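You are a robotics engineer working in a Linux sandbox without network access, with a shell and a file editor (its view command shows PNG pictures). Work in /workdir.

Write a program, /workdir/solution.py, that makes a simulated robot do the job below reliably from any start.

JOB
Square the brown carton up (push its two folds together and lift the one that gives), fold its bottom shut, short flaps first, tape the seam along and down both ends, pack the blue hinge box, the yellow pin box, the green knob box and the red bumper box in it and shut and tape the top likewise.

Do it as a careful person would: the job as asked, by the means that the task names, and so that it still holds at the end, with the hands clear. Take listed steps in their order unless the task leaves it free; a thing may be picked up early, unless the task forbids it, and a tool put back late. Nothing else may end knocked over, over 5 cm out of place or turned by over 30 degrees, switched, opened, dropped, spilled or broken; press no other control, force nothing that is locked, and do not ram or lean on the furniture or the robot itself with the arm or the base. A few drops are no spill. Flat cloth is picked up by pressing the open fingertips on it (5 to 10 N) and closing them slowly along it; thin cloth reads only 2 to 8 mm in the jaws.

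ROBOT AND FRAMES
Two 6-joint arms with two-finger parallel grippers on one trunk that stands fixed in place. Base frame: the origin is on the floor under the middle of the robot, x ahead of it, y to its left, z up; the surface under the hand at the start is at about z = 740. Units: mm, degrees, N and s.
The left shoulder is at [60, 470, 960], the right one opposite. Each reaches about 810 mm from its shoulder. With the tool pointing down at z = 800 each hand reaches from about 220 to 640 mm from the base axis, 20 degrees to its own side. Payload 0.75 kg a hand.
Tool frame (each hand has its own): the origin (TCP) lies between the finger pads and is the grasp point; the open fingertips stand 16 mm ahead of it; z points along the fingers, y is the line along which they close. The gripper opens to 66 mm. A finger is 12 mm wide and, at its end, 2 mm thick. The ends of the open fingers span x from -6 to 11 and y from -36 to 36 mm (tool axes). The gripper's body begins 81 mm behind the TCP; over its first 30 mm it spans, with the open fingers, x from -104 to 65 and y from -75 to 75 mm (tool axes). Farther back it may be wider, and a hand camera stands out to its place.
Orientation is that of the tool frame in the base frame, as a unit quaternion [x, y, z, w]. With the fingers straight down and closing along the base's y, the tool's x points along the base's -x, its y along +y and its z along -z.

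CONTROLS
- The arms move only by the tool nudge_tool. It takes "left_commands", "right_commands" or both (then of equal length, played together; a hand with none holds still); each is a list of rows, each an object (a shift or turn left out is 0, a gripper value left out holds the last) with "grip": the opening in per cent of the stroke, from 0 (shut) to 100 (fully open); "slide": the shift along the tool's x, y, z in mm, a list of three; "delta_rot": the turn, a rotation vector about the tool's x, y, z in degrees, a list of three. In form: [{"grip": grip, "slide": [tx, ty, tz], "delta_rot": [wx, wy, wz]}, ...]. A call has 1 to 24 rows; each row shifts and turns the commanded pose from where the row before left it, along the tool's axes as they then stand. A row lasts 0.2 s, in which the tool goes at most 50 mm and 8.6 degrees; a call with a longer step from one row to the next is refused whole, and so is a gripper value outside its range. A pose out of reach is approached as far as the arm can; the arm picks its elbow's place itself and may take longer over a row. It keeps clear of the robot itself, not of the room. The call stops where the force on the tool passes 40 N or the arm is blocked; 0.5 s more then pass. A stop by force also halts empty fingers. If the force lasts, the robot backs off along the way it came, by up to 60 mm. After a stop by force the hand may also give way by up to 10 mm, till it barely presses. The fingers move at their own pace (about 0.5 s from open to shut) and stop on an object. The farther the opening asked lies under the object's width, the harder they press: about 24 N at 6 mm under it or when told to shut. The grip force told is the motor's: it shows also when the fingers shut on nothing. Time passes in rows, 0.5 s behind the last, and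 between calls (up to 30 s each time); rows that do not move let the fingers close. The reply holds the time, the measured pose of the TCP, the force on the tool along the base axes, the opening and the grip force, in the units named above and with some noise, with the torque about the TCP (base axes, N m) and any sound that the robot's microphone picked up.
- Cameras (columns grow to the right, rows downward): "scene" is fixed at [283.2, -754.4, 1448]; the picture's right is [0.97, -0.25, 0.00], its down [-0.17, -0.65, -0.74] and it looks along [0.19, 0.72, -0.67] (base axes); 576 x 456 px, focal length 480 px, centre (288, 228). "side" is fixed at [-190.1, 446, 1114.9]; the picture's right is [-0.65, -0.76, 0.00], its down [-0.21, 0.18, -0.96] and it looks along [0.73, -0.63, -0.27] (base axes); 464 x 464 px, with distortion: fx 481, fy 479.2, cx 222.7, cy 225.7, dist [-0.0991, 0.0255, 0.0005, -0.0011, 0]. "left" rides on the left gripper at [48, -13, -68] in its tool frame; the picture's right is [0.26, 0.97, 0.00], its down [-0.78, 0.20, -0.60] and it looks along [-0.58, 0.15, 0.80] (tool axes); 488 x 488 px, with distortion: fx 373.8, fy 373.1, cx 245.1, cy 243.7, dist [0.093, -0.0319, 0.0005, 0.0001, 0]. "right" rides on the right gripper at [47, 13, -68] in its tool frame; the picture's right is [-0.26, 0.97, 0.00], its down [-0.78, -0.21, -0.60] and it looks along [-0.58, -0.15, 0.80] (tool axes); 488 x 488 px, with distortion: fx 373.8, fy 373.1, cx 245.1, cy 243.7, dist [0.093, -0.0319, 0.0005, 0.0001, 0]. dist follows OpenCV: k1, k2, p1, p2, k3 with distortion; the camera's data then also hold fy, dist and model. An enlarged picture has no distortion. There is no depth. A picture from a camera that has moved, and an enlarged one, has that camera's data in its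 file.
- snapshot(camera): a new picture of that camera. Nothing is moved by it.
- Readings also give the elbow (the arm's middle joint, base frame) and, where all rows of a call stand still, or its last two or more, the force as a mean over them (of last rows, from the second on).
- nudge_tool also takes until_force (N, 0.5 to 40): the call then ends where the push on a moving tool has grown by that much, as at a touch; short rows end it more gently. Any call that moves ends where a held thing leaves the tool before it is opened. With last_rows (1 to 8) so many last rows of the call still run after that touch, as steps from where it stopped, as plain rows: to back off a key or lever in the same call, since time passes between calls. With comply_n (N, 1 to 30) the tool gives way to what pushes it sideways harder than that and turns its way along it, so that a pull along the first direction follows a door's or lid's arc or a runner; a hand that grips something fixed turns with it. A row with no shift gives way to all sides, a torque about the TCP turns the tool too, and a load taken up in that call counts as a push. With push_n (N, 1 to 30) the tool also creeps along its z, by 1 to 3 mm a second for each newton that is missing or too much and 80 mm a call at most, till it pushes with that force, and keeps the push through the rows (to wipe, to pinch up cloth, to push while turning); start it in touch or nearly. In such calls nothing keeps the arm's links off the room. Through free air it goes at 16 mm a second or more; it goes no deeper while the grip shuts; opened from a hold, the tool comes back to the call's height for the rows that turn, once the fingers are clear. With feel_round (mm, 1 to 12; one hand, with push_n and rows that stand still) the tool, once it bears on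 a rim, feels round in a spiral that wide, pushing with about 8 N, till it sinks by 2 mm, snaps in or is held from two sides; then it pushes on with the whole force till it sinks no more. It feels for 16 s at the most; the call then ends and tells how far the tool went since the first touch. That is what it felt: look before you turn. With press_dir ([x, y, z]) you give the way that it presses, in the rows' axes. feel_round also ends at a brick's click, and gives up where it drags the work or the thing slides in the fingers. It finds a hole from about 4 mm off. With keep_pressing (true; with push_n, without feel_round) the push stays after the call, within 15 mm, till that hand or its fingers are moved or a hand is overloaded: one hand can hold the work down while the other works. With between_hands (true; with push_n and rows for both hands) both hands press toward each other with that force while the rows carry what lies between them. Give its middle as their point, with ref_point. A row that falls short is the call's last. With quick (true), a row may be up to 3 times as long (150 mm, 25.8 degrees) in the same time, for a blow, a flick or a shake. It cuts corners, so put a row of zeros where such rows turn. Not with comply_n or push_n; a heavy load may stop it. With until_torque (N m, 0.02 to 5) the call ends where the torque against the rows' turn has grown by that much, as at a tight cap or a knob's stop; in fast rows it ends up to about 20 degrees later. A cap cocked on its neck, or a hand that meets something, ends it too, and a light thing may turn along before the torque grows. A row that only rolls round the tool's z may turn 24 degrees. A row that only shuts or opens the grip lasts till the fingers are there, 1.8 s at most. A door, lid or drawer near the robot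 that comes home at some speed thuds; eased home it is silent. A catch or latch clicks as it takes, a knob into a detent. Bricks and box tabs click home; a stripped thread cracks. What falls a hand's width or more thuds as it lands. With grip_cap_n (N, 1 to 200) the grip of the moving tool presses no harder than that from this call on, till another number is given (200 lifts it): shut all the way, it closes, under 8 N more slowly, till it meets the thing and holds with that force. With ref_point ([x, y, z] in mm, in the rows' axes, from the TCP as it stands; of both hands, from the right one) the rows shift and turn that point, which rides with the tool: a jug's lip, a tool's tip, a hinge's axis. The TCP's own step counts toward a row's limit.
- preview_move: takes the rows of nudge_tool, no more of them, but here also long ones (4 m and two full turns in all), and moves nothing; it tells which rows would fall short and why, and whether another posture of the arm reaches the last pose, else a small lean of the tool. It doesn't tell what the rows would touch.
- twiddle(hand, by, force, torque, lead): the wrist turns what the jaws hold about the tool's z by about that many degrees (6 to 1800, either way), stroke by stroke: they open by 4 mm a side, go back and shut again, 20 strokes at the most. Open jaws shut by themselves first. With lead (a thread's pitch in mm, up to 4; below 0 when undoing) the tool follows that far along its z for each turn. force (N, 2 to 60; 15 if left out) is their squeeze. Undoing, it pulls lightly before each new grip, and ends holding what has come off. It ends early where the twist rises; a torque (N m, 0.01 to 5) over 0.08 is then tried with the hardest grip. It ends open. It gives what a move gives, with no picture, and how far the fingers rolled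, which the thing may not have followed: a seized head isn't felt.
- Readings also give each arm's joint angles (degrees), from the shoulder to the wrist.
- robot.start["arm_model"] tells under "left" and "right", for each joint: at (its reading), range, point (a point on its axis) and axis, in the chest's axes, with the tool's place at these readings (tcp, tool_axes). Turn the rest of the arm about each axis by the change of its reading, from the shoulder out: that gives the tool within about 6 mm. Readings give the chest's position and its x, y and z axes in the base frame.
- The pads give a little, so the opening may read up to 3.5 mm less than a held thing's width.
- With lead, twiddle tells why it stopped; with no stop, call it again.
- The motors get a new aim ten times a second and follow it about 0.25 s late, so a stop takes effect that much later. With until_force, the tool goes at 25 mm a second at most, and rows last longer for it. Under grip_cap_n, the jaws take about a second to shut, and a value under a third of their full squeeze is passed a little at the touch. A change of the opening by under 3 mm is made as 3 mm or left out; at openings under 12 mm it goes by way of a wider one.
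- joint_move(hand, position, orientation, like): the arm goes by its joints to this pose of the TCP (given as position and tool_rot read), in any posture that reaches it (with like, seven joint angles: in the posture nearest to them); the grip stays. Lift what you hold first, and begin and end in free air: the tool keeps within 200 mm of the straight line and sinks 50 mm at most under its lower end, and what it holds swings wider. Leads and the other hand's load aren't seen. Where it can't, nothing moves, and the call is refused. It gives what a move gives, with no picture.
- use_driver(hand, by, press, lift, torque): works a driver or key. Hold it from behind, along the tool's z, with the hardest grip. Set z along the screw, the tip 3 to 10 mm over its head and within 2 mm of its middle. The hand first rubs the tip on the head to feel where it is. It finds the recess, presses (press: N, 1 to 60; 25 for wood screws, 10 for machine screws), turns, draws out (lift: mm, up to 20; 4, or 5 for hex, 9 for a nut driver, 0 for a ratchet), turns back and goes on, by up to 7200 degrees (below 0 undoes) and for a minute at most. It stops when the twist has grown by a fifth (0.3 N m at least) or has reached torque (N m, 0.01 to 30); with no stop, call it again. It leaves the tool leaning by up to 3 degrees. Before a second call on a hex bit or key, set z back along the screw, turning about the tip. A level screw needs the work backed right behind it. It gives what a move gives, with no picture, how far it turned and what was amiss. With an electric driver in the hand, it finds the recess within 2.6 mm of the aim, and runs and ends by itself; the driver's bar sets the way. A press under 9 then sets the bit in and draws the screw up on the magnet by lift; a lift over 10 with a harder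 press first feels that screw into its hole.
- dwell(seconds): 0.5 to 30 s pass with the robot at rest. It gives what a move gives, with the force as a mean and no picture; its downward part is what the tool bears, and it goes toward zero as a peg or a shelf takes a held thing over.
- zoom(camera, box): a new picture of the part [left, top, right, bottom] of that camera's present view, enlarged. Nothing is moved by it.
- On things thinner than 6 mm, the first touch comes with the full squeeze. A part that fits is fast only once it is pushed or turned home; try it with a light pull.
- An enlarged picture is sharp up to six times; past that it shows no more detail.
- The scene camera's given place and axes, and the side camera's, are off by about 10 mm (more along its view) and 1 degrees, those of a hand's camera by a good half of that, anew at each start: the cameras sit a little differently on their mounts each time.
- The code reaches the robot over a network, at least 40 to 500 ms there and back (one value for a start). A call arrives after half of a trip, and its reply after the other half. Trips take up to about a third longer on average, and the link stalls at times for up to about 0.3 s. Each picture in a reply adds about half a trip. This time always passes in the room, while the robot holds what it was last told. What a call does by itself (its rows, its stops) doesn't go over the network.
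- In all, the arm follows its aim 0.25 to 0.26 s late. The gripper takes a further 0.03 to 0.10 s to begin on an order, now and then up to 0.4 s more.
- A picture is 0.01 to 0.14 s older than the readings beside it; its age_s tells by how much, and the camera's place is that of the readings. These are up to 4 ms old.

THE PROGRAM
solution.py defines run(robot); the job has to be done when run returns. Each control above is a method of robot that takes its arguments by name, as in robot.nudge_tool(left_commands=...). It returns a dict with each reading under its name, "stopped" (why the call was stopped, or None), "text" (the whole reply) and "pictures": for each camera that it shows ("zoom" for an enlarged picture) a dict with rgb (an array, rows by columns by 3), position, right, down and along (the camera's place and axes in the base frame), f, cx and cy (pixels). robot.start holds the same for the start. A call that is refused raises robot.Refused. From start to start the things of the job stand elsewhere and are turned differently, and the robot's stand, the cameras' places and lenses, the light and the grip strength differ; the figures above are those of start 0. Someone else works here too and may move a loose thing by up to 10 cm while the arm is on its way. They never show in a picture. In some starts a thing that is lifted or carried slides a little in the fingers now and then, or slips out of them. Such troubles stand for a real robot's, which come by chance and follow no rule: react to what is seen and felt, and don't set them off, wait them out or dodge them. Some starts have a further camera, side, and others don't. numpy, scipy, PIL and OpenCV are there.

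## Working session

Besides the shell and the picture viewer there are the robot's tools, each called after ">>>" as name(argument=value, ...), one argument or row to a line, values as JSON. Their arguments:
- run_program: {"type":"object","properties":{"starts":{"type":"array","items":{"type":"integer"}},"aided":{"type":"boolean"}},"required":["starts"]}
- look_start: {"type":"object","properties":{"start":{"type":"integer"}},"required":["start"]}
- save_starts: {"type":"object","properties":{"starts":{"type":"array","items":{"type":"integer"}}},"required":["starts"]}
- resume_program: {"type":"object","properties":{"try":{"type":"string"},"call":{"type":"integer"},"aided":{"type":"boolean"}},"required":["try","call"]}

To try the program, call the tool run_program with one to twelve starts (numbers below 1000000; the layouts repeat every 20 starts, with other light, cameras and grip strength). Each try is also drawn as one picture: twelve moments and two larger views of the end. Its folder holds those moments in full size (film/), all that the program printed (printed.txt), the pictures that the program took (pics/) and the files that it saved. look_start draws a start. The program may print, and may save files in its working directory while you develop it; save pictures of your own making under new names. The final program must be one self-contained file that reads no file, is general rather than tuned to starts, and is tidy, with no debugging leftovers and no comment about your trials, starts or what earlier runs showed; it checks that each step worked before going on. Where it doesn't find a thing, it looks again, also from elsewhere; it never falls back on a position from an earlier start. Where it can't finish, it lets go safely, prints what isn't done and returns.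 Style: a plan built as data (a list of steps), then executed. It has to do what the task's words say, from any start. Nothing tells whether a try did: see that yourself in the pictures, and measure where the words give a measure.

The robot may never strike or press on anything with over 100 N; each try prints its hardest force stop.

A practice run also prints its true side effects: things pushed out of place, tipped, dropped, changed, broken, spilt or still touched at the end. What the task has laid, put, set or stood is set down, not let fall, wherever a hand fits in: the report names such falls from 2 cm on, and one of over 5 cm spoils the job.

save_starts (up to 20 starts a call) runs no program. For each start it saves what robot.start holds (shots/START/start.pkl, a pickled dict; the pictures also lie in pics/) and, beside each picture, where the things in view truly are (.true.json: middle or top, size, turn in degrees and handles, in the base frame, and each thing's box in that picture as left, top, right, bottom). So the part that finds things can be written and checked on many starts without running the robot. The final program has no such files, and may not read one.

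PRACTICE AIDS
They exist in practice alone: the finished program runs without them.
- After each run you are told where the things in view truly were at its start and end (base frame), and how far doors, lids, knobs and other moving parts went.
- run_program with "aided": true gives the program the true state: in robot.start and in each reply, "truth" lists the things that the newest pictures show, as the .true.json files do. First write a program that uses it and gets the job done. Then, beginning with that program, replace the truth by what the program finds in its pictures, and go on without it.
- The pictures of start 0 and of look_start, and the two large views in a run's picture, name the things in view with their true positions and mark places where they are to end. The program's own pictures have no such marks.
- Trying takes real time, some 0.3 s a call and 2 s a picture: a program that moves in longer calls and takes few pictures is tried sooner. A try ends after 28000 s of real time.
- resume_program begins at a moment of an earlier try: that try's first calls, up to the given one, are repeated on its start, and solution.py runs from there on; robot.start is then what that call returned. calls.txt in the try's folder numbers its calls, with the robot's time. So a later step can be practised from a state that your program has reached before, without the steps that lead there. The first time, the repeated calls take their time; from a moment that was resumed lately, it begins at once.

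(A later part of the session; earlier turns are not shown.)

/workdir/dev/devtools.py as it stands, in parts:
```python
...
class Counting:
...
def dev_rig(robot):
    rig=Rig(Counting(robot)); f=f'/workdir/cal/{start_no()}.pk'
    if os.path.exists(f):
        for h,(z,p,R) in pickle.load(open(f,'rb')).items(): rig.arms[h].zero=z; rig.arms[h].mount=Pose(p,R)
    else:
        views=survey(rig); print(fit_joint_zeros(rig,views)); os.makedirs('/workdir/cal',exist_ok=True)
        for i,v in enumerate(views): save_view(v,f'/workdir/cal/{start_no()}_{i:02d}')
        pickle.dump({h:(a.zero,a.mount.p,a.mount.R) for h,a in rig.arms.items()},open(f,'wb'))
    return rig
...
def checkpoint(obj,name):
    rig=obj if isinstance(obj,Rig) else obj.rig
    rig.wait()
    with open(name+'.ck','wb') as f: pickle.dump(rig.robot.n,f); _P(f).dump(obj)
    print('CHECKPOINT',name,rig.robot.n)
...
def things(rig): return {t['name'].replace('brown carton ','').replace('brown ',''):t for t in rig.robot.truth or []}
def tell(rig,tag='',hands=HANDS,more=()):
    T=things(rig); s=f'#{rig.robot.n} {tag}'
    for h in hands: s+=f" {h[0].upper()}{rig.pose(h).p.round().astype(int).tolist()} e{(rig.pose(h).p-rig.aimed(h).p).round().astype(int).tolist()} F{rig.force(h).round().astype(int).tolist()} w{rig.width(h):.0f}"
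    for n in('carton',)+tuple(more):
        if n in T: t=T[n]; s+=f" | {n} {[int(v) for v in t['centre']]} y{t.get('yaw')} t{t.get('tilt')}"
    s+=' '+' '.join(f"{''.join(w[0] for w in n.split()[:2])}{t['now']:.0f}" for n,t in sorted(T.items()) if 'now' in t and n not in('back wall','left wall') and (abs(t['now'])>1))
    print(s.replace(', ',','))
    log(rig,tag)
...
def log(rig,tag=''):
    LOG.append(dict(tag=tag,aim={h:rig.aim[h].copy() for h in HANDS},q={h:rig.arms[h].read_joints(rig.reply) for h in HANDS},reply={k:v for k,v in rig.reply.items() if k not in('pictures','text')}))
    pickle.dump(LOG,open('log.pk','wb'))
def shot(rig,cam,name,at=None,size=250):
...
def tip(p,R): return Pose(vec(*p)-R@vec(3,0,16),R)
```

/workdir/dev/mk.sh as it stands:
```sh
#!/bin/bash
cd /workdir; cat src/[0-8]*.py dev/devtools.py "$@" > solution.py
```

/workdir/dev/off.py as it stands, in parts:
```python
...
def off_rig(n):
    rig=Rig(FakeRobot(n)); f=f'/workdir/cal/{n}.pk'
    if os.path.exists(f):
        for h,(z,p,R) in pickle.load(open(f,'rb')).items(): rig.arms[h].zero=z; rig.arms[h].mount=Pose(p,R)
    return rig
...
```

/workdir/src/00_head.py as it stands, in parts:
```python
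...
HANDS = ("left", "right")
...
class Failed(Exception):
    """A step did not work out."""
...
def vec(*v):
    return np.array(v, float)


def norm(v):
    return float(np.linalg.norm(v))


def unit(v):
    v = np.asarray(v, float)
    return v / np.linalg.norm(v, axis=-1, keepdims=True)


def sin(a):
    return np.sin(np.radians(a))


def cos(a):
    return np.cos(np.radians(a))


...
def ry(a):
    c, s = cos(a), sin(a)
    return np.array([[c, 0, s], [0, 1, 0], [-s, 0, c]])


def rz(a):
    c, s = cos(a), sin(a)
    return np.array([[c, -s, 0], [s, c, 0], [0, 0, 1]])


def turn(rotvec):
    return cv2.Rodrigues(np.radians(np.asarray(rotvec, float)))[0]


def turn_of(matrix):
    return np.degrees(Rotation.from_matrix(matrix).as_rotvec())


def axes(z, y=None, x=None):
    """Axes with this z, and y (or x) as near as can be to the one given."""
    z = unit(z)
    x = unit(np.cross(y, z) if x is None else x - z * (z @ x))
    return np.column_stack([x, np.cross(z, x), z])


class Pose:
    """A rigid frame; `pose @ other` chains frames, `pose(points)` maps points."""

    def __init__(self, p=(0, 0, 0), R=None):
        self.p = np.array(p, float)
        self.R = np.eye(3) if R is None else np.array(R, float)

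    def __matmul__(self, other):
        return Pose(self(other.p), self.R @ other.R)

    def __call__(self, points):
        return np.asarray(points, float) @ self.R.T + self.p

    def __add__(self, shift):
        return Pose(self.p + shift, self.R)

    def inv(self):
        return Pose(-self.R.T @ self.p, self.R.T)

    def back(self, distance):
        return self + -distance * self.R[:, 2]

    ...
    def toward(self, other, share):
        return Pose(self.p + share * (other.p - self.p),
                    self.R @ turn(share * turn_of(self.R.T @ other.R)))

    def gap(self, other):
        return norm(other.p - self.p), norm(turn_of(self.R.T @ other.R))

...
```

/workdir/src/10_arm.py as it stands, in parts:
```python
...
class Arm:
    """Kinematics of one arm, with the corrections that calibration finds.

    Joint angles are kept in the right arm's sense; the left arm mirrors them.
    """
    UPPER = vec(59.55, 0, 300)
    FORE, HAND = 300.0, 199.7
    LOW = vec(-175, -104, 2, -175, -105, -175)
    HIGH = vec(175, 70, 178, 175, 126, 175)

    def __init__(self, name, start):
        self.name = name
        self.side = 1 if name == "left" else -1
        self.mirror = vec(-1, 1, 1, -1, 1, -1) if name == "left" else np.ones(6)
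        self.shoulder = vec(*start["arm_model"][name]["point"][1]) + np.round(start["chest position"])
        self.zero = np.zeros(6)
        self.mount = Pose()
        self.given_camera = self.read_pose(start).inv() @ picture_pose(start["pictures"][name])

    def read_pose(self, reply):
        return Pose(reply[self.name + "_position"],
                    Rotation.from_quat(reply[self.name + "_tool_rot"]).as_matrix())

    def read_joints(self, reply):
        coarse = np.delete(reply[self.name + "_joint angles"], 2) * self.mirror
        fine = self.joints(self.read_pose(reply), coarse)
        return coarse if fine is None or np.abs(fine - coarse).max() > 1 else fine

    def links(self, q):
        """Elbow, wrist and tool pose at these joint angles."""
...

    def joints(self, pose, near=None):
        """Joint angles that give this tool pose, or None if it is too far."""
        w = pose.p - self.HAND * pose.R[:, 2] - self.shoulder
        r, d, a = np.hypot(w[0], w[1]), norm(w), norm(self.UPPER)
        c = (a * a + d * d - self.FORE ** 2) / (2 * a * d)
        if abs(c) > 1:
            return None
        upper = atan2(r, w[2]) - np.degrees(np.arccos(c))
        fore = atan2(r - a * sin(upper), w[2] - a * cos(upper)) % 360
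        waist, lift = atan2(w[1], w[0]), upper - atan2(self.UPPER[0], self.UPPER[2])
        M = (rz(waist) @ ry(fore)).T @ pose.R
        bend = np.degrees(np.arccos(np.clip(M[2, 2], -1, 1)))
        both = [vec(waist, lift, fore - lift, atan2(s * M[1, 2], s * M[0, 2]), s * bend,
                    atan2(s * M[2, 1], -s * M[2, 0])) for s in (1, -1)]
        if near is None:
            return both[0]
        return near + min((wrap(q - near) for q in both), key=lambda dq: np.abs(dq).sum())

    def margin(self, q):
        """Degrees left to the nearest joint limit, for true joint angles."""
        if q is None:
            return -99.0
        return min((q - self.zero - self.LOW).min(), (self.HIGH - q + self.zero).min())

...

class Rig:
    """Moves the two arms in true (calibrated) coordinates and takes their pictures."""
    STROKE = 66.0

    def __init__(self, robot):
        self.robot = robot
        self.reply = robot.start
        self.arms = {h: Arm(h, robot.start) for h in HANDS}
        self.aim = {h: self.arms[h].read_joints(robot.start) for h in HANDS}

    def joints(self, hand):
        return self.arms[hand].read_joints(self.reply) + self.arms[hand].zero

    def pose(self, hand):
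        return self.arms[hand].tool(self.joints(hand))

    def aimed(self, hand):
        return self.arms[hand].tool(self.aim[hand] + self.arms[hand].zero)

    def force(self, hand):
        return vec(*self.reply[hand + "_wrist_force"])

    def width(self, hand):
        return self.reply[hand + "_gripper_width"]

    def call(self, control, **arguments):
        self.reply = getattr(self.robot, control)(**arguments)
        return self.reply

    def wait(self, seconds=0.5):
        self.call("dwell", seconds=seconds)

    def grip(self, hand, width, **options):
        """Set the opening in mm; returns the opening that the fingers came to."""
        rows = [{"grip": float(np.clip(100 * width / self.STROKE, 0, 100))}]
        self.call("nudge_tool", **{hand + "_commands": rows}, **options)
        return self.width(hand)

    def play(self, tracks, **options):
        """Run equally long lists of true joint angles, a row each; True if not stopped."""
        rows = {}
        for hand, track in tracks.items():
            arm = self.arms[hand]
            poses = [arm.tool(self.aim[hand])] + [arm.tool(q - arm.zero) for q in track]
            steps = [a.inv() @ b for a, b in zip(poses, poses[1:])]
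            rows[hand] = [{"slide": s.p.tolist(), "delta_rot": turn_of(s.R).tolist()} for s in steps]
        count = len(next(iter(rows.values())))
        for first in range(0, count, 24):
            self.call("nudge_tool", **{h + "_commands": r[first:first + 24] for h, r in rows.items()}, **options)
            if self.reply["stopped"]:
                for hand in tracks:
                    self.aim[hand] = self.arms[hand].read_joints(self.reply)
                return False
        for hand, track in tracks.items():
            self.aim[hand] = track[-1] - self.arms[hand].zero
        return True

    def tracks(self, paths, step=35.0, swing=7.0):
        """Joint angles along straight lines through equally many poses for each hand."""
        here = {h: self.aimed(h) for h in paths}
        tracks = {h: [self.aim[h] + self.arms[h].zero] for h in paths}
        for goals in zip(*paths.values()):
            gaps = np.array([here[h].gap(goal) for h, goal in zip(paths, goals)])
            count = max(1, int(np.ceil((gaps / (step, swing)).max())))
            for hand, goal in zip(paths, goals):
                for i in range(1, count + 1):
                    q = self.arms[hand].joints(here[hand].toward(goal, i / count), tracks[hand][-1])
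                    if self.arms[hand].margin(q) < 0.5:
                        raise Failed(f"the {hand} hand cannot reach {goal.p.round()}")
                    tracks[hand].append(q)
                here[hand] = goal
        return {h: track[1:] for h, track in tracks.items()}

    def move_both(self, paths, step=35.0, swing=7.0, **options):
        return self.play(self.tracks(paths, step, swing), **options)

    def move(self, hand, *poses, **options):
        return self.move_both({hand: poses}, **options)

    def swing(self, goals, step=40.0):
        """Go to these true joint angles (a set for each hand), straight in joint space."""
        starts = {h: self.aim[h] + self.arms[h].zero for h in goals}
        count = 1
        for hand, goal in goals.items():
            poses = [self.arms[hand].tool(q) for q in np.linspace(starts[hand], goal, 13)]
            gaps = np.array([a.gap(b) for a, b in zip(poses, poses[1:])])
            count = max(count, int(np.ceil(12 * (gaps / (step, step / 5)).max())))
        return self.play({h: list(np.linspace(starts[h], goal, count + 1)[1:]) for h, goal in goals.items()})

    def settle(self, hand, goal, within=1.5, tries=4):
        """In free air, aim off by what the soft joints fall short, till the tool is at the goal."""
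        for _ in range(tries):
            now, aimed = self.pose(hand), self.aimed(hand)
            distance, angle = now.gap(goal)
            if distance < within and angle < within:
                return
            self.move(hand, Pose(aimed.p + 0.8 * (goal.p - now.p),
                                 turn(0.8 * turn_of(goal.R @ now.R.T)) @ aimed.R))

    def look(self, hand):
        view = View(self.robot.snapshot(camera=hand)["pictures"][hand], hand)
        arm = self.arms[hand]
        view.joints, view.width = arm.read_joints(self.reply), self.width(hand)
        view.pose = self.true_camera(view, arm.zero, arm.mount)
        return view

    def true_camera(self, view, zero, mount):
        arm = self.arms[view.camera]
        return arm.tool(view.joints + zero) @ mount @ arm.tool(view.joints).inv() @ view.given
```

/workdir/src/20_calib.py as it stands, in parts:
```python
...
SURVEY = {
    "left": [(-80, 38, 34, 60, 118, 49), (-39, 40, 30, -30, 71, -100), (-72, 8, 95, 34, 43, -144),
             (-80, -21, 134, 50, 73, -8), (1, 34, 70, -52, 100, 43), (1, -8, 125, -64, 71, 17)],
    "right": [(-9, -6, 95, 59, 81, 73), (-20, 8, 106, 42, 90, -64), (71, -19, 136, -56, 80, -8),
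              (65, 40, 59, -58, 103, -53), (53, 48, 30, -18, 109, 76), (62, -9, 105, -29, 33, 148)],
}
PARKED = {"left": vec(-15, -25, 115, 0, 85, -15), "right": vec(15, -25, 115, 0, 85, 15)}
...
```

```bash
cd /workdir; python3 - <<'E'
s=open('src/00_head.py').read()
s=s.replace('''    """A rigid frame; `pose @ other` chains frames, `pose(points)` maps points."""
''','''    """A rigid frame; `pose @ other` chains frames, `pose(points)` maps points.

    As a goal for a hand it may also carry the force (N) that the hand is to exert there.
    """
    force = np.zeros(3)
''')
s=s.replace('''    def back(self, distance):''','''    def pushing(self, force):
        pose = Pose(self.p, self.R)
        pose.force = np.asarray(force, float)
        return pose

    def back(self, distance):''')
s=s.replace('''                    self.R @ turn(share * turn_of(self.R.T @ other.R)))
''','''                    self.R @ turn(share * turn_of(self.R.T @ other.R))
                    ).pushing(self.force + share * (other.force - self.force))
''')
open('src/00_head.py','w').write(s)

s=open('src/10_arm.py').read()
s=s.replace('''    HIGH = vec(175, 70, 178, 175, 126, 175)
''','''    HIGH = vec(175, 70, 178, 175, 126, 175)
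    STIFFNESS = vec(1350, 4500, 3800, 800, 1600, 250)   # N mm for each degree
    FRICTION = vec(0.32, 0.53, 0.42, 0.22, 0.15, 0.3)   # degrees that a joint stops short
''')
s=s.replace('''        self.mount = Pose()
''','''        self.mount = Pose()
        self.friction, self.sag = self.FRICTION, 0.0
''')
s=s.replace('''    def joints(self, pose, near=None):''','''    def give(self, q, force, at=None):
        """How far the soft joints have to be aimed past q to exert a force, at the TCP or at a point."""
        elbow, wrist, tool = self.links(q)
        across = rz(q[0]) @ Y
        fore = rz(q[0]) @ ry(q[1] + q[2])
        shafts = [Z, across, across, fore[:, 2], fore @ rz(q[3]) @ Y, tool.R[:, 2]]
        levers = (tool.p if at is None else at) - np.array([self.shoulder] * 2 + [elbow] + [wrist] * 3)
        return (np.cross(shafts, levers) @ force) / self.STIFFNESS

    def joints(self, pose, near=None):''')
i=s.index('class Rig:')
s=s[:i]+'''class Rig:
    """Moves the two arms in true (calibrated) coordinates and takes their pictures.

    The joints are soft, so each command is aimed off by what friction, sag and
    the wanted force will take away.
    """
    STROKE = 66.0

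    def __init__(self, robot):
        self.robot = robot
        self.reply = robot.start
        self.arms = {h: Arm(h, robot.start) for h in HANDS}
        self.sent, self.aim, self.push, self.trend, self.trim, self.load = {}, {}, {}, {}, {}, {}
        for hand in HANDS:
            self.load[hand] = (0.0, np.zeros(3))
            self.take_over(hand)

    def take_over(self, hand):
        """The robot has dropped its command and holds the measured pose."""
        self.sent[hand] = self.arms[hand].read_pose(self.reply)
        self.aim[hand] = self.arms[hand].read_joints(self.reply)
        self.push[hand], self.trend[hand], self.trim[hand] = np.zeros(3), np.zeros(6), np.zeros(6)

    def joints(self, hand):
        return self.arms[hand].read_joints(self.reply) + self.arms[hand].zero

    def pose(self, hand):
        return self.arms[hand].tool(self.joints(hand))

    def aimed(self, hand):
        return self.arms[hand].tool(self.aim[hand] + self.arms[hand].zero).pushing(self.push[hand])

    def width(self, hand):
        return self.reply[hand + "_gripper_width"]

    def call(self, control, **arguments):
        self.reply = getattr(self.robot, control)(**arguments)
        return self.reply

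    def wait(self, seconds=0.5):
        self.call("dwell", seconds=seconds)

    def grip(self, hand, width, **options):
        """Set the opening in mm; returns the opening that the fingers came to."""
        rows = [{"grip": float(np.clip(100 * width / self.STROKE, 0, 100))}]
        self.call("nudge_tool", **{hand + "_commands": rows}, **options)
        if self.reply["stopped"]:
            self.take_over(hand)
        return self.width(hand)

    def command(self, hand, q, force):
        """The pose to send so that the arm comes to these true joint angles."""
        arm, (weight, middle) = self.arms[hand], self.load[hand]
        read = q - arm.zero
        self.trend[hand] = np.clip(self.trend[hand] + (read - self.aim[hand]) / 0.2, -1, 1)
        self.aim[hand], self.push[hand] = read, force
        return arm.tool(read + arm.friction * self.trend[hand] + self.trim[hand]
                        + arm.give(q, force + arm.sag * Z) + arm.give(q, weight * Z, arm.tool(q)(middle)))

    def play(self, tracks, **options):
        """Run equally long lists of (true joint angles, force); True if not stopped."""
        rows = {h: [] for h in tracks}
        for points in zip(*tracks.values()):
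            goals = {h: self.command(h, *point) for h, point in zip(tracks, points)}
            count = max(1, int(np.ceil(max(np.divide(self.sent[h].gap(goals[h]), (48, 8.3)).max() for h in goals))))
            for hand, goal in goals.items():
                for left in range(count, 0, -1):
                    pose = self.sent[hand].toward(goal, 1 / left)
                    step, self.sent[hand] = self.sent[hand].inv() @ pose, pose
                    rows[hand].append({"slide": step.p.tolist(), "delta_rot": turn_of(step.R).tolist()})
        for first in range(0, len(rows[hand]), 24):
            self.call("nudge_tool", **{h + "_commands": r[first:first + 24] for h, r in rows.items()}, **options)
            if self.reply["stopped"]:
                for hand in tracks:
                    self.take_over(hand)
                return False
        return True

    def tracks(self, paths, step=35.0, swing=7.0):
        """Joint angles and forces along straight lines through equally many poses for each hand."""
        here = {h: self.aimed(h) for h in paths}
        tracks = {h: [(self.aim[h] + self.arms[h].zero, None)] for h in paths}
        for goals in zip(*paths.values()):
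            gaps = np.array([(*here[h].gap(goal), norm(goal.force - here[h].force)) for h, goal in zip(paths, goals)])
            count = max(1, int(np.ceil((gaps / (step, swing, step)).max())))
            for hand, goal in zip(paths, goals):
                for i in range(1, count + 1):
                    pose = here[hand].toward(goal, i / count)
                    q = self.arms[hand].joints(pose, tracks[hand][-1][0])
                    if self.arms[hand].margin(q) < 1.5:
                        raise Failed(f"the {hand} hand cannot reach {goal.p.round()}")
                    tracks[hand].append((q, pose.force))
                here[hand] = goal
        return {h: track[1:] for h, track in tracks.items()}

    def move_both(self, paths, step=35.0, swing=7.0, **options):
        return self.play(self.tracks(paths, step, swing), **options)

    def move(self, hand, *poses, **options):
        return self.move_both({hand: poses}, **options)

    def swing(self, goals, step=38.0):
        """Go to these true joint angles (a set for each hand), straight in joint space."""
        starts = {h: self.aim[h] + self.arms[h].zero for h in goals}
        count = 1
        for hand, goal in goals.items():
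            self.trim[hand] = np.zeros(6)
            poses = [self.arms[hand].tool(q) for q in np.linspace(starts[hand], goal, 13)]
            gaps = np.array([a.gap(b) for a, b in zip(poses, poses[1:])])
            count = max(count, int(np.ceil(12 * (gaps / (step, step / 5)).max())))
        return self.play({h: [(q, np.zeros(3)) for q in np.linspace(starts[h], goal, count + 1)[1:]]
                          for h, goal in goals.items()})

    def jump(self, hand, q):
        """Let the robot find its own way to these true joint angles; the command is then known exactly."""
        arm = self.arms[hand]
        pose = arm.tool(q - arm.zero)
        self.call("joint_move", hand=hand, position=pose.p.tolist(),
                  orientation=Rotation.from_matrix(pose.R).as_quat().tolist(),
                  like=np.insert((q - arm.zero) * arm.mirror, 2, 0).tolist())
        self.take_over(hand)
        if not self.reply["stopped"]:
            self.sent[hand], self.aim[hand] = pose, q - arm.zero

    def settle(self, hands, within=1.0, tries=4):
        """In free air, aim off by what the joints still fall short."""
        for _ in range(tries):
            off = [h for h in hands if max(self.pose(h).gap(self.aimed(h))) > within]
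            if not off:
                return
            for hand in off:
                miss = self.aim[hand] - self.arms[hand].read_joints(self.reply)
                self.trim[hand] = self.trim[hand] + 0.8 * miss
                self.trend[hand] = np.clip(self.trend[hand] + miss / 0.4, -1, 1)
            self.move_both({h: [self.aimed(h)] for h in off})

'''+s[s.index('    def look(self, hand):'):]
open('src/10_arm.py','w').write(s)

s=open('dev/devtools.py').read()
s=s.replace("F{rig.force(h).round().astype(int).tolist()}","F{np.round(rig.reply[h+'_wrist_force']).astype(int).tolist()}")
s=s.replace("aim={h:rig.aim[h].copy() for h in HANDS}","aim={h:rig.arms[h].joints(rig.sent[h],rig.aim[h]) for h in HANDS},nom=dict(rig.aim),trend=dict(rig.trend)")
open('dev/devtools.py','w').write(s)
E
cat > dev/e9.py <<'E'
def run(robot):
    rig=Rig(Counting(robot)); rng=np.random.default_rng(1)
    for h in HANDS: rig.jump(h,PARKED[h]); tell(rig,'big')
    for hand in HANDS:
        rig.swing(PARKED)
        for posture in SURVEY[hand]:
            rig.swing({hand: vec(*posture)}); rig.wait(); log(rig,'survey'+hand)
    rig.swing(PARKED); log(rig)
    base={'left':vec(-30,5,95,0,60,0),'right':vec(30,5,95,0,60,0)}
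    for k in range(10):
        g={h:base[h]+rng.uniform(-1,1,6)*(15,18,18,50,30,80) for h in HANDS}
        g={h:(q if rig.arms[h].tool(q).p[2]>880 and rig.arms[h].tool(q).p[0]<560 and abs(rig.arms[h].tool(q).p[1])>130 else base[h]+rng.uniform(-1,1,6)*(8,4,4,50,20,80)+vec(0,-15,5,0,20,0)) for h,q in g.items()}
        rig.swing(g); log(rig,'big')
        for j in range(2):
            g={h:q+rng.uniform(-1,1,6)*(3 if j<1 else 1) for h,q in g.items()}
            rig.swing(g,step=(40,4,4)[j]); log(rig,'small')
        if k%4==0:
            tell(rig,'pre')
            for j in range(3): rig.settle(HANDS,0.7,1); print([ (rig.pose(h).p-rig.aimed(h).p) for h in HANDS])
E
dev/mk.sh dev/e9.py
```

```text
(no output)
```

>>> run_program(
  starts=[17,37],
)

```text
start 17: the program ran to its end; ended at 143 s after 69 calls; force stops 0; side effects: none; picture: runs/017_start17/film.png
truly, at the start (base frame, mm): brown carton middle [440.0, -150.0, 742.0], turned -90.0 degrees; blue hinge box middle [395.0, 180.0, 769.0], turned -90.0 degrees; brown carton inside top [395.0, -150.0, 828.0], turned -90.0 degrees; yellow pin box middle [395.0, 65.0, 764.0], turned -90.0 degrees; green knob box middle [485.0, 180.0, 769.0], turned -90.0 degrees; red bumper box middle [485.0, 65.0, 761.0], turned -90.0 degrees; spares board middle [440.0, 125.0, 744.0], turned -90.0 degrees; brown carton left bottom flap middle [350.0, -115.0, 749.0], turned to 0.0 degrees (shut 90.0, open 0.0); brown carton front bottom flap middle [346.0, -150.0, 742.0], turned to 0.0 degrees (shut 90.0, open 0.0); brown carton left wall middle [440.0, -115.0, 749.0], turned to 2.0 degrees (shut 90.0, open 0.0); brown carton back bottom flap middle [346.0, -320.0, 752.0], turned to 0.0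 degrees (shut 90.0, open 0.0); brown carton back wall middle [440.0, -320.0, 752.0], turned to 178.0 degrees (shut 90.0, open 0.0); brown carton right bottom flap middle [350.0, -355.0, 745.0], turned to -0.0 degrees (shut 90.0, open 0.0); brown carton left top flap middle [530.0, -115.0, 749.0], turned to 0.0 degrees (shut 90.0, open 0.0); brown carton front top flap middle [534.0, -150.0, 742.0], turned to 0.0 degrees (shut 90.0, open 0.0); brown carton right wall middle [440.0, -355.0, 745.0], turned to 2.0 degrees (shut 90.0, open 0.0)
truly, at the end (base frame, mm): brown carton middle [440.0, -150.0, 742.0], turned -90.0 degrees; blue hinge box middle [395.0, 180.0, 769.0], turned -90.0 degrees; brown carton inside top [395.0, -150.0, 828.0], turned -90.0 degrees; yellow pin box middle [395.0, 65.0, 764.0], turned -90.0 degrees; green knob box middle [485.0, 180.0, 769.0], turned -90.0 degrees; red bumper box middle [485.0, 65.0, 761.0], turned -90.0 degrees; brown carton back wall middle [440.0, -320.0, 752.0], turned to 178.0 degrees (shut 90.0, open 0.0); brown carton back top flap middle [534.0, -320.0, 752.0], turned to 0.0 degrees (shut 90.0, open 0.0); brown carton right wall middle [440.0, -355.0, 745.0], turned to 2.0 degrees (shut 90.0, open 0.0); brown carton right top flap middle [530.0, -355.0, 745.0], turned to -0.0 degrees (shut 90.0, open 0.0); brown carton back bottom flap middle [346.0, -320.0, 752.0], turned to 0.0 degrees (shut 90.0, open 0.0); carton leaflet middle [720.0, -230.0, 873.0], turned -90.0 degrees; brown carton right bottom flap middle [350.0, -355.0, 745.0], turned to -0.0 degrees (shut 90.0, open 0.0); red tape gun middle [470.0, -550.0, 769.0], turned 10.0 degrees; brown carton front top flap middle [534.0, -150.0, 742.0], turned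 to 0.0 degrees (shut 90.0, open 0.0); brown carton left wall middle [440.0, -115.0, 749.0], turned to 2.0 degrees (shut 90.0, open 0.0)
truly, parts that move: brown carton left bottom flap turns from 90 (shut) to 0 (open) degrees: 0 at the start, 0 to 0 on the way, 0 at the end; brown carton front bottom flap turns from 90 (shut) to 0 (open) degrees: 0 at the start, 0 to 0 on the way, 0 at the end; brown carton left wall turns from 90 (shut) to 0 (open) degrees: 2 at the start, 2 to 2 on the way, 2 at the end; brown carton back bottom flap turns from 90 (shut) to 0 (open) degrees: 0 at the start, 0 to 0 on the way, 0 at the end; brown carton back wall turns from 90 (shut) to 0 (open) degrees: 178 at the start, 178 to 178 on the way, 178 at the end; brown carton right bottom flap turns from 90 (shut) to 0 (open) degrees: -0 at the start, -0 to -0 on the way, -0 at the end; brown carton left top flap turns from 90 (shut) to 0 (open) degrees: 0 at the start, 0 to 0 on the way, 0 at the end; brown carton front top flap turns from 90 (shut) to 0 (open) degrees: 0 at the start, 0 to 0 on the way, 0 at the end
#1 big L[297,405,1054] e[1,-2,-4] F[4,-3,3] w66 R[316,-160,1061] e[0,0,0] F[3,3,2] w66 
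#2 big L[297,405,1054] e[1,-1,-5] F[4,-3,3] w66 R[297,-405,1055] e[1,1,-3] F[6,3,2] w66 
#33 pre L[370,236,1074] e[-2,0,-9] F[6,-4,2] w66 R[459,-309,1063] e[-1,0,-8] F[-2,-1,1] w66 
[array([-2.3,  0.1, -3.4]), array([-0.3, -0.8, -4.7])]
[array([-0.1, -0.5,  1. ]), array([1. , 0.4, 0.5])]
[array([1.2, 0.1, 2.2]), array([1.2, 0.7, 2.8])]
#48 pre L[341,239,1040] e[-2,1,-9] F[-2,1,-2] w66 R[480,-209,1152] e[0,0,-14] F[4,0,0] w66 
[array([-0.3,  0.9,  0.7]), array([ 1.4,  1.1, -1. ])]
[array([ 0.7, -0.2,  1.7]), array([0.6, 1.2, 1.8])]
[array([ 1.2, -1.3,  1.6]), array([-0.3, -0.3, -0.7])]
#63 pre L[429,205,1004] e[-2,1,-9] F[8,-4,1] w66 R[459,-282,1027] e[-3,-1,-4] F[0,0,2] w66 
[array([-1.1,  0.2, -5.6]), array([ 0. , -0.7, -2.7])]
[array([ 0.3, -1. , -1.4]), array([ 1.3,  0.2, -1.1])]
[array([-0.5, -1.3,  2.4]), array([ 1.6,  0.4, -0.8])]

start 37: the program ran to its end; ended at 137 s after 69 calls; force stops 0; side effects: none; picture: runs/017_start37/film.png
truly, at the start (base frame, mm): brown carton middle [440.0, -150.0, 742.0], turned -90.0 degrees; blue hinge box middle [395.0, 180.0, 769.0], turned -90.0 degrees; brown carton inside top [395.0, -150.0, 828.0], turned -90.0 degrees; yellow pin box middle [395.0, 65.0, 764.0], turned -90.0 degrees; green knob box middle [485.0, 180.0, 769.0], turned -90.0 degrees; red bumper box middle [485.0, 65.0, 761.0], turned -90.0 degrees; brown carton back wall middle [440.0, -320.0, 752.0], turned to 178.0 degrees (shut 90.0, open 0.0); brown carton back bottom flap middle [346.0, -320.0, 752.0], turned to 0.0 degrees (shut 90.0, open 0.0); brown carton front bottom flap middle [346.0, -150.0, 742.0], turned to 0.0 degrees (shut 90.0, open 0.0); brown carton left wall middle [440.0, -115.0, 749.0], turned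 to 2.0 degrees (shut 90.0, open 0.0); brown carton left bottom flap middle [350.0, -115.0, 749.0], turned to 0.0 degrees (shut 90.0, open 0.0); brown carton right wall middle [440.0, -355.0, 745.0], turned to 2.0 degrees (shut 90.0, open 0.0); brown carton right bottom flap middle [350.0, -355.0, 745.0], turned to -0.0 degrees (shut 90.0, open 0.0); brown carton back top flap middle [534.0, -320.0, 752.0], turned to 0.0 degrees (shut 90.0, open 0.0); brown carton front top flap middle [534.0, -150.0, 742.0], turned to 0.0 degrees (shut 90.0, open 0.0); brown carton left top flap middle [530.0, -115.0, 749.0], turned to 0.0 degrees (shut 90.0, open 0.0)
truly, at the end (base frame, mm): brown carton middle [440.0, -150.0, 742.0], turned -90.0 degrees; blue hinge box middle [395.0, 180.0, 769.0], turned -90.0 degrees; brown carton inside top [395.0, -150.0, 828.0], turned -90.0 degrees; yellow pin box middle [395.0, 65.0, 764.0], turned -90.0 degrees; green knob box middle [485.0, 180.0, 769.0], turned -90.0 degrees; red bumper box middle [485.0, 65.0, 761.0], turned -90.0 degrees; brown carton back wall middle [440.0, -320.0, 752.0], turned to 178.0 degrees (shut 90.0, open 0.0); brown carton back top flap middle [534.0, -320.0, 752.0], turned to 0.0 degrees (shut 90.0, open 0.0); brown carton right wall middle [440.0, -355.0, 745.0], turned to 2.0 degrees (shut 90.0, open 0.0); brown carton right top flap middle [530.0, -355.0, 745.0], turned to -0.0 degrees (shut 90.0, open 0.0); brown carton back bottom flap middle [346.0, -320.0, 752.0], turned to 0.0 degrees (shut 90.0, open 0.0); carton leaflet middle [720.0, -230.0, 873.0], turned -90.0 degrees; brown carton right bottom flap middle [350.0, -355.0, 745.0], turned to -0.0 degrees (shut 90.0, open 0.0); red tape gun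 middle [470.0, -550.0, 769.0], turned 10.0 degrees; brown carton front top flap middle [534.0, -150.0, 742.0], turned to 0.0 degrees (shut 90.0, open 0.0); brown carton left wall middle [440.0, -115.0, 749.0], turned to 2.0 degrees (shut 90.0, open 0.0)
truly, parts that move: brown carton back wall turns from 90 (shut) to 0 (open) degrees: 178 at the start, 178 to 178 on the way, 178 at the end; brown carton back bottom flap turns from 90 (shut) to 0 (open) degrees: 0 at the start, 0 to 0 on the way, 0 at the end; brown carton front bottom flap turns from 90 (shut) to 0 (open) degrees: 0 at the start, 0 to 0 on the way, 0 at the end; brown carton left wall turns from 90 (shut) to 0 (open) degrees: 2 at the start, 2 to 2 on the way, 2 at the end; brown carton left bottom flap turns from 90 (shut) to 0 (open) degrees: 0 at the start, 0 to 0 on the way, 0 at the end; brown carton right wall turns from 90 (shut) to 0 (open) degrees: 2 at the start, 2 to 2 on the way, 2 at the end; brown carton right bottom flap turns from 90 (shut) to 0 (open) degrees: -0 at the start, -0 to -0 on the way, -0 at the end; brown carton back top flap turns from 90 (shut) to 0 (open) degrees: 0 at the start, 0 to 0 on the way, 0 at the end
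#1 big L[297,406,1054] e[0,-1,-4] F[5,-2,4] w66 R[404,-230,1009] e[1,0,0] F[1,1,1] w66 
#2 big L[296,406,1054] e[0,-1,-4] F[5,-2,3] w66 R[297,-405,1054] e[1,1,-4] F[4,2,3] w66 
#33 pre L[369,235,1075] e[-2,-1,-8] F[5,-5,3] w66 R[458,-309,1060] e[-1,0,-11] F[-5,-4,-1] w66 
[array([-1.4,  0. , -4.4]), array([-0. , -0.4, -2.2])]
[array([ 0.7, -0.2,  1.5]), array([ 0.2, -0.6,  0.8])]
[array([ 1.4, -0.1,  2.1]), array([ 0.3, -0.5,  1.2])]
#48 pre L[342,240,1040] e[-1,2,-9] F[-4,2,-4] w66 R[481,-208,1153] e[2,0,-13] F[9,3,3] w66 
[array([ 0.7,  0.8, -0.6]), array([-0.4, -0.1, -4.8])]
[array([ 0.3, -0.2,  1.2]), array([0.3, 0.1, 1.3])]
[array([ 0.8, -1. ,  1.7]), array([-0.4,  0.9,  2.7])]
#63 pre L[431,206,1004] e[0,1,-10] F[7,-5,1] w66 R[460,-282,1025] e[-1,-1,-6] F[1,1,2] w66 
[array([-1.3, -1. , -3.2]), array([-0.7, -1.1, -5.6])]
[array([-2. , -0.8, -1.4]), array([ 1.1, -0.3, -0.9])]
[array([-0.6, -0.1, -0.2]), array([ 0.8, -0.3,  1.1])]
```

```bash
cd /workdir; cat > dev/fric2.py <<'E'
exec(open('/workdir/dev/off.py').read())
rig=off_rig(17); np.set_printoptions(precision=2)
for f in sys.argv[1:]:
  L=pickle.load(open(f,'rb'))
  for h in HANDS:
    arm=rig.arms[h]
    S=[e for e in L[2:] if e['tag'] in('survey'+h,'big','small')]
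    ER=np.array([e['q'][h]-e['aim'][h] for e in S]); TR=np.array([e['trend'][h] for e in S]); Q=np.array([e['q'][h] for e in S])
    G=[]
    for q in Q:
        el,wr,T=arm.links(q)
        G.append(np.column_stack([arm.give(q,Z,el)*[0,1,0,0,0,0],arm.give(q,Z,wr),arm.give(q,Z,T(vec(0,0,-100)))]))
    G=np.array(G)
    for use in([0,1,2],[1],[2]):
        res=lambda p:ER+TR*p[:6]+G[:,:,use]@p[6:]
        p=least_squares(lambda p:res(p).ravel(),np.zeros(6+len(use))).x; R=res(p)
        d=np.array([arm.tool(q).p-arm.tool(q-e).p for q,e in zip(Q,R)])
        print(h[0],p[:6],p[6:],'res',R.std(0),R.mean(0),'tcp',np.sqrt((d**2).mean(0)),np.abs(d).max(0))
E
python3 dev/fric2.py runs/017_start17/log.pk runs/017_start37/log.pk
```

```text
l [0.2  0.61 0.5  0.12 0.07 0.4 ] [12.66  1.1   5.31] res [0.17 0.25 0.36 0.26 0.2  0.31] [-0.1   0.04 -0.03  0.11  0.09 -0.  ] tcp [0.96 0.99 1.69] [2.11 2.42 4.91]
l [0.2  0.55 0.5  0.24 0.13 0.4 ] [8.38] res [0.17 0.27 0.37 0.3  0.23 0.31] [-0.1   0.11 -0.14  0.1   0.17 -0.  ] tcp [1.03 1.19 1.7 ] [2.44 3.68 4.4 ]
l [0.2  0.54 0.5  0.08 0.05 0.4 ] [7.25] res [0.17 0.29 0.36 0.29 0.2  0.31] [-0.1   0.15 -0.11  0.11  0.06 -0.  ] tcp [0.88 1.24 1.79] [2.43 3.87 5.83]
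r [0.28 0.56 0.4  0.22 0.18 0.34] [20.4   0.51  4.71] res [0.2  0.29 0.32 0.22 0.23 0.31] [ 0.08  0.09 -0.07 -0.06  0.09  0.04] tcp [0.99 1.42 1.73] [3.18 3.34 4.78]
r [0.28 0.47 0.39 0.39 0.18 0.34] [8.31] res [0.2  0.27 0.32 0.29 0.27 0.31] [ 0.08  0.24 -0.28 -0.    0.13  0.04] tcp [0.99 1.78 1.82] [2.83 3.59 4.84]
r [0.28 0.44 0.38 0.13 0.18 0.34] [7.2] res [0.2  0.28 0.33 0.26 0.22 0.31] [ 0.08  0.29 -0.24 -0.09  0.07  0.04] tcp [1.2  1.51 2.03] [2.61 3.65 5.09]
l [0.24 0.6  0.39 0.18 0.15 0.28] [6.18 3.07 4.28] res [0.13 0.18 0.26 0.18 0.14 0.16] [-0.04  0.02 -0.02  0.08  0.07  0.02] tcp [0.85 0.72 1.03] [2.02 1.58 2.35]
l [0.24 0.58 0.39 0.28 0.19 0.28] [8.48] res [0.13 0.19 0.26 0.22 0.17 0.16] [-0.04  0.06 -0.07  0.08  0.13  0.02] tcp [0.88 0.93 1.22] [2.27 2.48 3.74]
l [0.24 0.57 0.39 0.11 0.12 0.28] [7.22] res [0.13 0.19 0.27 0.23 0.15 0.16] [-0.04  0.11 -0.04  0.08  0.02  0.02] tcp [0.93 0.74 1.15] [2.4  1.6  4.04]
r [0.29 0.63 0.45 0.15 0.13 0.32] [13.53  1.3   4.91] res [0.11 0.2  0.21 0.18 0.23 0.21] [ 0.03  0.08 -0.06 -0.04  0.1  -0.01] tcp [0.47 0.62 1.22] [1.19 1.3  3.19]
r [0.29 0.58 0.45 0.33 0.13 0.32] [8.39] res [0.11 0.18 0.19 0.25 0.28 0.21] [ 0.03  0.18 -0.2   0.01  0.14 -0.01] tcp [0.51 0.91 1.41] [0.98 1.85 2.96]
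r [0.29 0.55 0.44 0.07 0.13 0.32] [7.32] res [0.11 0.17 0.22 0.23 0.21 0.21] [ 0.03  0.23 -0.16 -0.07  0.08 -0.01] tcp [0.81 0.73 1.46] [1.5  1.61 3.28]
```

```bash
cd /workdir; python3 - <<'E'
s=open('src/10_arm.py').read()
s=s.replace("FRICTION = vec(0.32, 0.53, 0.42, 0.22, 0.15, 0.3)   #","FRICTION = vec(0.26, 0.6, 0.43, 0.17, 0.13, 0.32)   #")
s=s.replace("        self.friction, self.sag = self.FRICTION, 0.0\n","")
s=s.replace('''    def joints(self, pose, near=None):''','''    def sag(self, q):
        """How far the joints have to be aimed past q to carry the arm itself."""
        elbow, _, tool = self.links(q)
        return self.give(q, 12 * Z, elbow) * (0, 1, 0, 0, 0, 0) + self.give(q, 6.2 * Z, tool.back(120).p)

    def joints(self, pose, near=None):''')
s=s.replace('''        return arm.tool(read + arm.friction * self.trend[hand] + self.trim[hand]
                        + arm.give(q, force + arm.sag * Z) + arm.give(q, weight * Z, arm.tool(q)(middle)))''','''        return arm.tool(read + arm.FRICTION * self.trend[hand] + self.trim[hand] + arm.sag(q)
                        + arm.give(q, force) + arm.give(q, weight * Z, arm.tool(q)(middle)))''')
open('src/10_arm.py','w').write(s)
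s=open('dev/devtools.py').read()
s=s.replace("    if os.path.exists(f):\n        for h,(z,p,R)","    for h in HANDS: rig.jump(h,PARKED[h])\n    if os.path.exists(f):\n        for h,(z,p,R)")
open('dev/devtools.py','w').write(s)
E
cat > dev/e10.py <<'E'
def chisel(p,heading,pitch,width=66):
    d=unit(heading); z=d*cos(pitch)-Z*sin(pitch); R=axes(z,x=-X)
    s=np.sign(R[2,1]); 
    return Pose(vec(*p)-R@vec(3,-s*(width/2+1),16),R)
def lowtip(rig,h,width=66):
    P=rig.pose(h); s=np.sign(P.R[2,1]); return P(vec(3,-s*(width/2+1),16))
def run(robot):
    rig=dev_rig(robot)
    rig.swing(PARKED); shot(rig,'right','r0')
    P=tip((440,-235,753),axes(-Z,y=Y))
    rig.swing({'right':rig.arms['right'].joints(P+Z*100)}); rig.move('right',P+Z*10); rig.move('right',P,P.pushing(-8*Z),step=5); tell(rig)
    d=vec(-60,-10,0)
    rig.move('right',(P+d).pushing(-8*Z+4*unit(d)),step=15); tell(rig)
    rig.move('right',rig.pose('right')+Z*100); tell(rig)
    rig.grip('left',0)
    c=things(rig)['carton']; C=Pose(np.r_[c['centre'][:2],740],rz(c['yaw']+90)); U=C.R[:,1]
    A=lambda th:C(vec(0,-120-170*cos(th),3.5+170*sin(th)))
    L=chisel(C(vec(0,121,1.5)),-U,66,2); R=lambda th:chisel(A(th),U,70)
    rig.swing({'left':rig.arms['left'].joints(L+Z*150),'right':rig.arms['right'].joints(R(2)+Z*150)})
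    rig.move_both({'left':[L+Z*15+U*8,L+U*8],'right':[R(2)+Z*15-U*8,R(2)-U*8]},step=15); tell(rig)
    rig.settle(['right']); tell(rig); print('    tips',lowtip(rig,'left',2),lowtip(rig,'right'))
    checkpoint(rig,'a')
    def go(th,F,left=True):
        d=unit(C(vec(0,120,3.5))-A(th)); f=F*d
        ok=rig.move_both({'left':[L.pushing(-(f@U)*U-2*Z)],'right':[R(th).pushing(f)]},step=5); tell(rig,f'th{th} F{F}'); print('    tips',lowtip(rig,'left',2),lowtip(rig,'right'),A(th))
        return ok
    go(2,5); go(5,5)
    for F in(7.5,10,12.5,15,18,21,24):
        go(5,F)
        if things(rig)['right wall']['now']>4: break
    else: return
    for th,F in((8,F*.8),(14,8),(25,6),(40,5),(55,5),(65,4)): go(th,F)
    shot(rig,'scene','s1',(400,-200,820),300)
    rig.move('right',R(65).pushing(-4*Z+2*U)); 
    rig.move('left',L+U*25+Z*10,L+U*150+Z*200); tell(rig)
    for th in(75,90): rig.move('right',R(th).pushing(-4*Z),step=8); tell(rig,f'th{th}')
    checkpoint(rig,'b')
    rig.move('right',R(90)+Z*30-U*30,step=8); tell(rig,'free'); rig.wait(3); tell(rig,'free')
    shot(rig,'scene','s2',(400,-200,820),300)
E
dev/mk.sh dev/e10.py
```

```text
(no output)
```

>>> run_program(
  starts=[17],
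  aided=true,
)

```text
start 17: the program crashed; ended at 19 s after 11 calls; force stops 0; side effects: none; picture: runs/018_start17/film.png
truly, at the start (base frame, mm): brown carton middle [440.0, -150.0, 742.0], turned -90.0 degrees; blue hinge box middle [395.0, 180.0, 769.0], turned -90.0 degrees; brown carton inside top [395.0, -150.0, 828.0], turned -90.0 degrees; yellow pin box middle [395.0, 65.0, 764.0], turned -90.0 degrees; green knob box middle [485.0, 180.0, 769.0], turned -90.0 degrees; red bumper box middle [485.0, 65.0, 761.0], turned -90.0 degrees; spares board middle [440.0, 125.0, 744.0], turned -90.0 degrees; brown carton left bottom flap middle [350.0, -115.0, 749.0], turned to 0.0 degrees (shut 90.0, open 0.0); brown carton front bottom flap middle [346.0, -150.0, 742.0], turned to 0.0 degrees (shut 90.0, open 0.0); brown carton left wall middle [440.0, -115.0, 749.0], turned to 2.0 degrees (shut 90.0, open 0.0); brown carton back bottom flap middle [346.0, -320.0, 752.0], turned to 0.0 degrees (shut 90.0, open 0.0); brown carton back wall middle [440.0, -320.0, 752.0], turned to 178.0 degrees (shut 90.0, open 0.0); brown carton right bottom flap middle [350.0, -355.0, 745.0], turned to -0.0 degrees (shut 90.0, open 0.0); brown carton left top flap middle [530.0, -115.0, 749.0], turned to 0.0 degrees (shut 90.0, open 0.0); brown carton front top flap middle [534.0, -150.0, 742.0], turned to 0.0 degrees (shut 90.0, open 0.0); brown carton right wall middle [440.0, -355.0, 745.0], turned to 2.0 degrees (shut 90.0, open 0.0)
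truly, at the end (base frame, mm): brown carton middle [383.0, -160.0, 742.0], turned -91.0 degrees; blue hinge box middle [395.0, 180.0, 769.0], turned -90.0 degrees; brown carton inside top [338.0, -159.0, 828.0], turned -91.0 degrees; yellow pin box middle [395.0, 65.0, 764.0], turned -90.0 degrees; green knob box middle [485.0, 180.0, 769.0], turned -90.0 degrees; red bumper box middle [485.0, 65.0, 761.0], turned -90.0 degrees; brown carton left wall middle [384.0, -125.0, 749.0], turned to 2.0 degrees (shut 90.0, open 0.0); brown carton right wall middle [377.0, -365.0, 745.0], turned to 2.0 degrees (shut 90.0, open 0.0); brown carton back wall middle [378.0, -330.0, 752.0], turned to 178.0 degrees (shut 90.0, open 0.0); brown carton left top flap middle [473.0, -127.0, 749.0], turned to 0.0 degrees (shut 90.0, open 0.0); brown carton left bottom flap middle [294.0, -123.0, 749.0], turned to 0.0 degrees (shut 90.0, open 0.0); brown carton right top flap middle [467.0, -367.0, 745.0], turned to -0.0 degrees (shut 90.0, open 0.0); brown carton right bottom flap middle [288.0, -363.0, 745.0], turned to -0.0 degrees (shut 90.0, open 0.0); brown carton back top flap middle [472.0, -332.0, 752.0], turned to 0.0 degrees (shut 90.0, open 0.0); brown carton back bottom flap middle [285.0, -328.0, 752.0], turned to 0.0 degrees (shut 90.0, open 0.0); brown carton front top flap middle [476.0, -163.0, 742.0], turned to 0.0 degrees (shut 90.0, open 0.0)
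truly, parts that move: brown carton left bottom flap turns from 90 (shut) to 0 (open) degrees: 0 at the start, 0 to 0 on the way, 0 at the end; brown carton front bottom flap turns from 90 (shut) to 0 (open) degrees: 0 at the start, 0 to 0 on the way, 0 at the end; brown carton left wall turns from 90 (shut) to 0 (open) degrees: 2 at the start, 2 to 2 on the way, 2 at the end; brown carton back bottom flap turns from 90 (shut) to 0 (open) degrees: 0 at the start, 0 to 0 on the way, 0 at the end; brown carton back wall turns from 90 (shut) to 0 (open) degrees: 178 at the start, 178 to 178 on the way, 178 at the end; brown carton right bottom flap turns from 90 (shut) to 0 (open) degrees: -0 at the start, -0 to -0 on the way, -0 at the end; brown carton left top flap turns from 90 (shut) to 0 (open) degrees: 0 at the start, 0 to 0 on the way, 0 at the end; brown carton front top flap turns from 90 (shut) to 0 (open) degrees: 0 at the start, 0 to 0 on the way, 0 at the end
#7  L[296,405,1057] e[0,-1,-1] F[2,0,0] w66 R[443,-236,769] e[0,-1,0] F[0,0,13] w66 | carton [440,-150,742] y-90.0 t0 rw2
#8  L[296,405,1058] e[0,-1,-1] F[0,-1,-1] w66 R[381,-247,769] e[-2,-2,0] F[8,2,4] w66 | carton [384,-160,742] y-91.0 t0 rw2
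#9  L[296,405,1058] e[0,-1,0] F[2,0,-1] w66 R[378,-246,870] e[-2,2,1] F[-1,1,-5] w66 | carton [383,-160,742] y-91.0 t0 rw2
Traceback (most recent call last):
  File "solution.py", line 638, in run
    rig.move_both({'left':[L+Z*15+U*8,L+U*8],'right':[R(2)+Z*15-U*8,R(2)-U*8]},step=15); tell(rig)
                                                      ~~~~~~~~~^~~~
TypeError: unsupported operand type(s) for -: 'Pose' and 'float'
```

```bash
cd /workdir; python3 - <<'E'
s=open('src/00_head.py').read()
s=s.replace('''    def inv(self):''','''    def __sub__(self, shift):
        return Pose(self.p - shift, self.R)

    def inv(self):''')
open('src/00_head.py','w').write(s)
E
dev/mk.sh dev/e10.py
```

```text
(no output)
```

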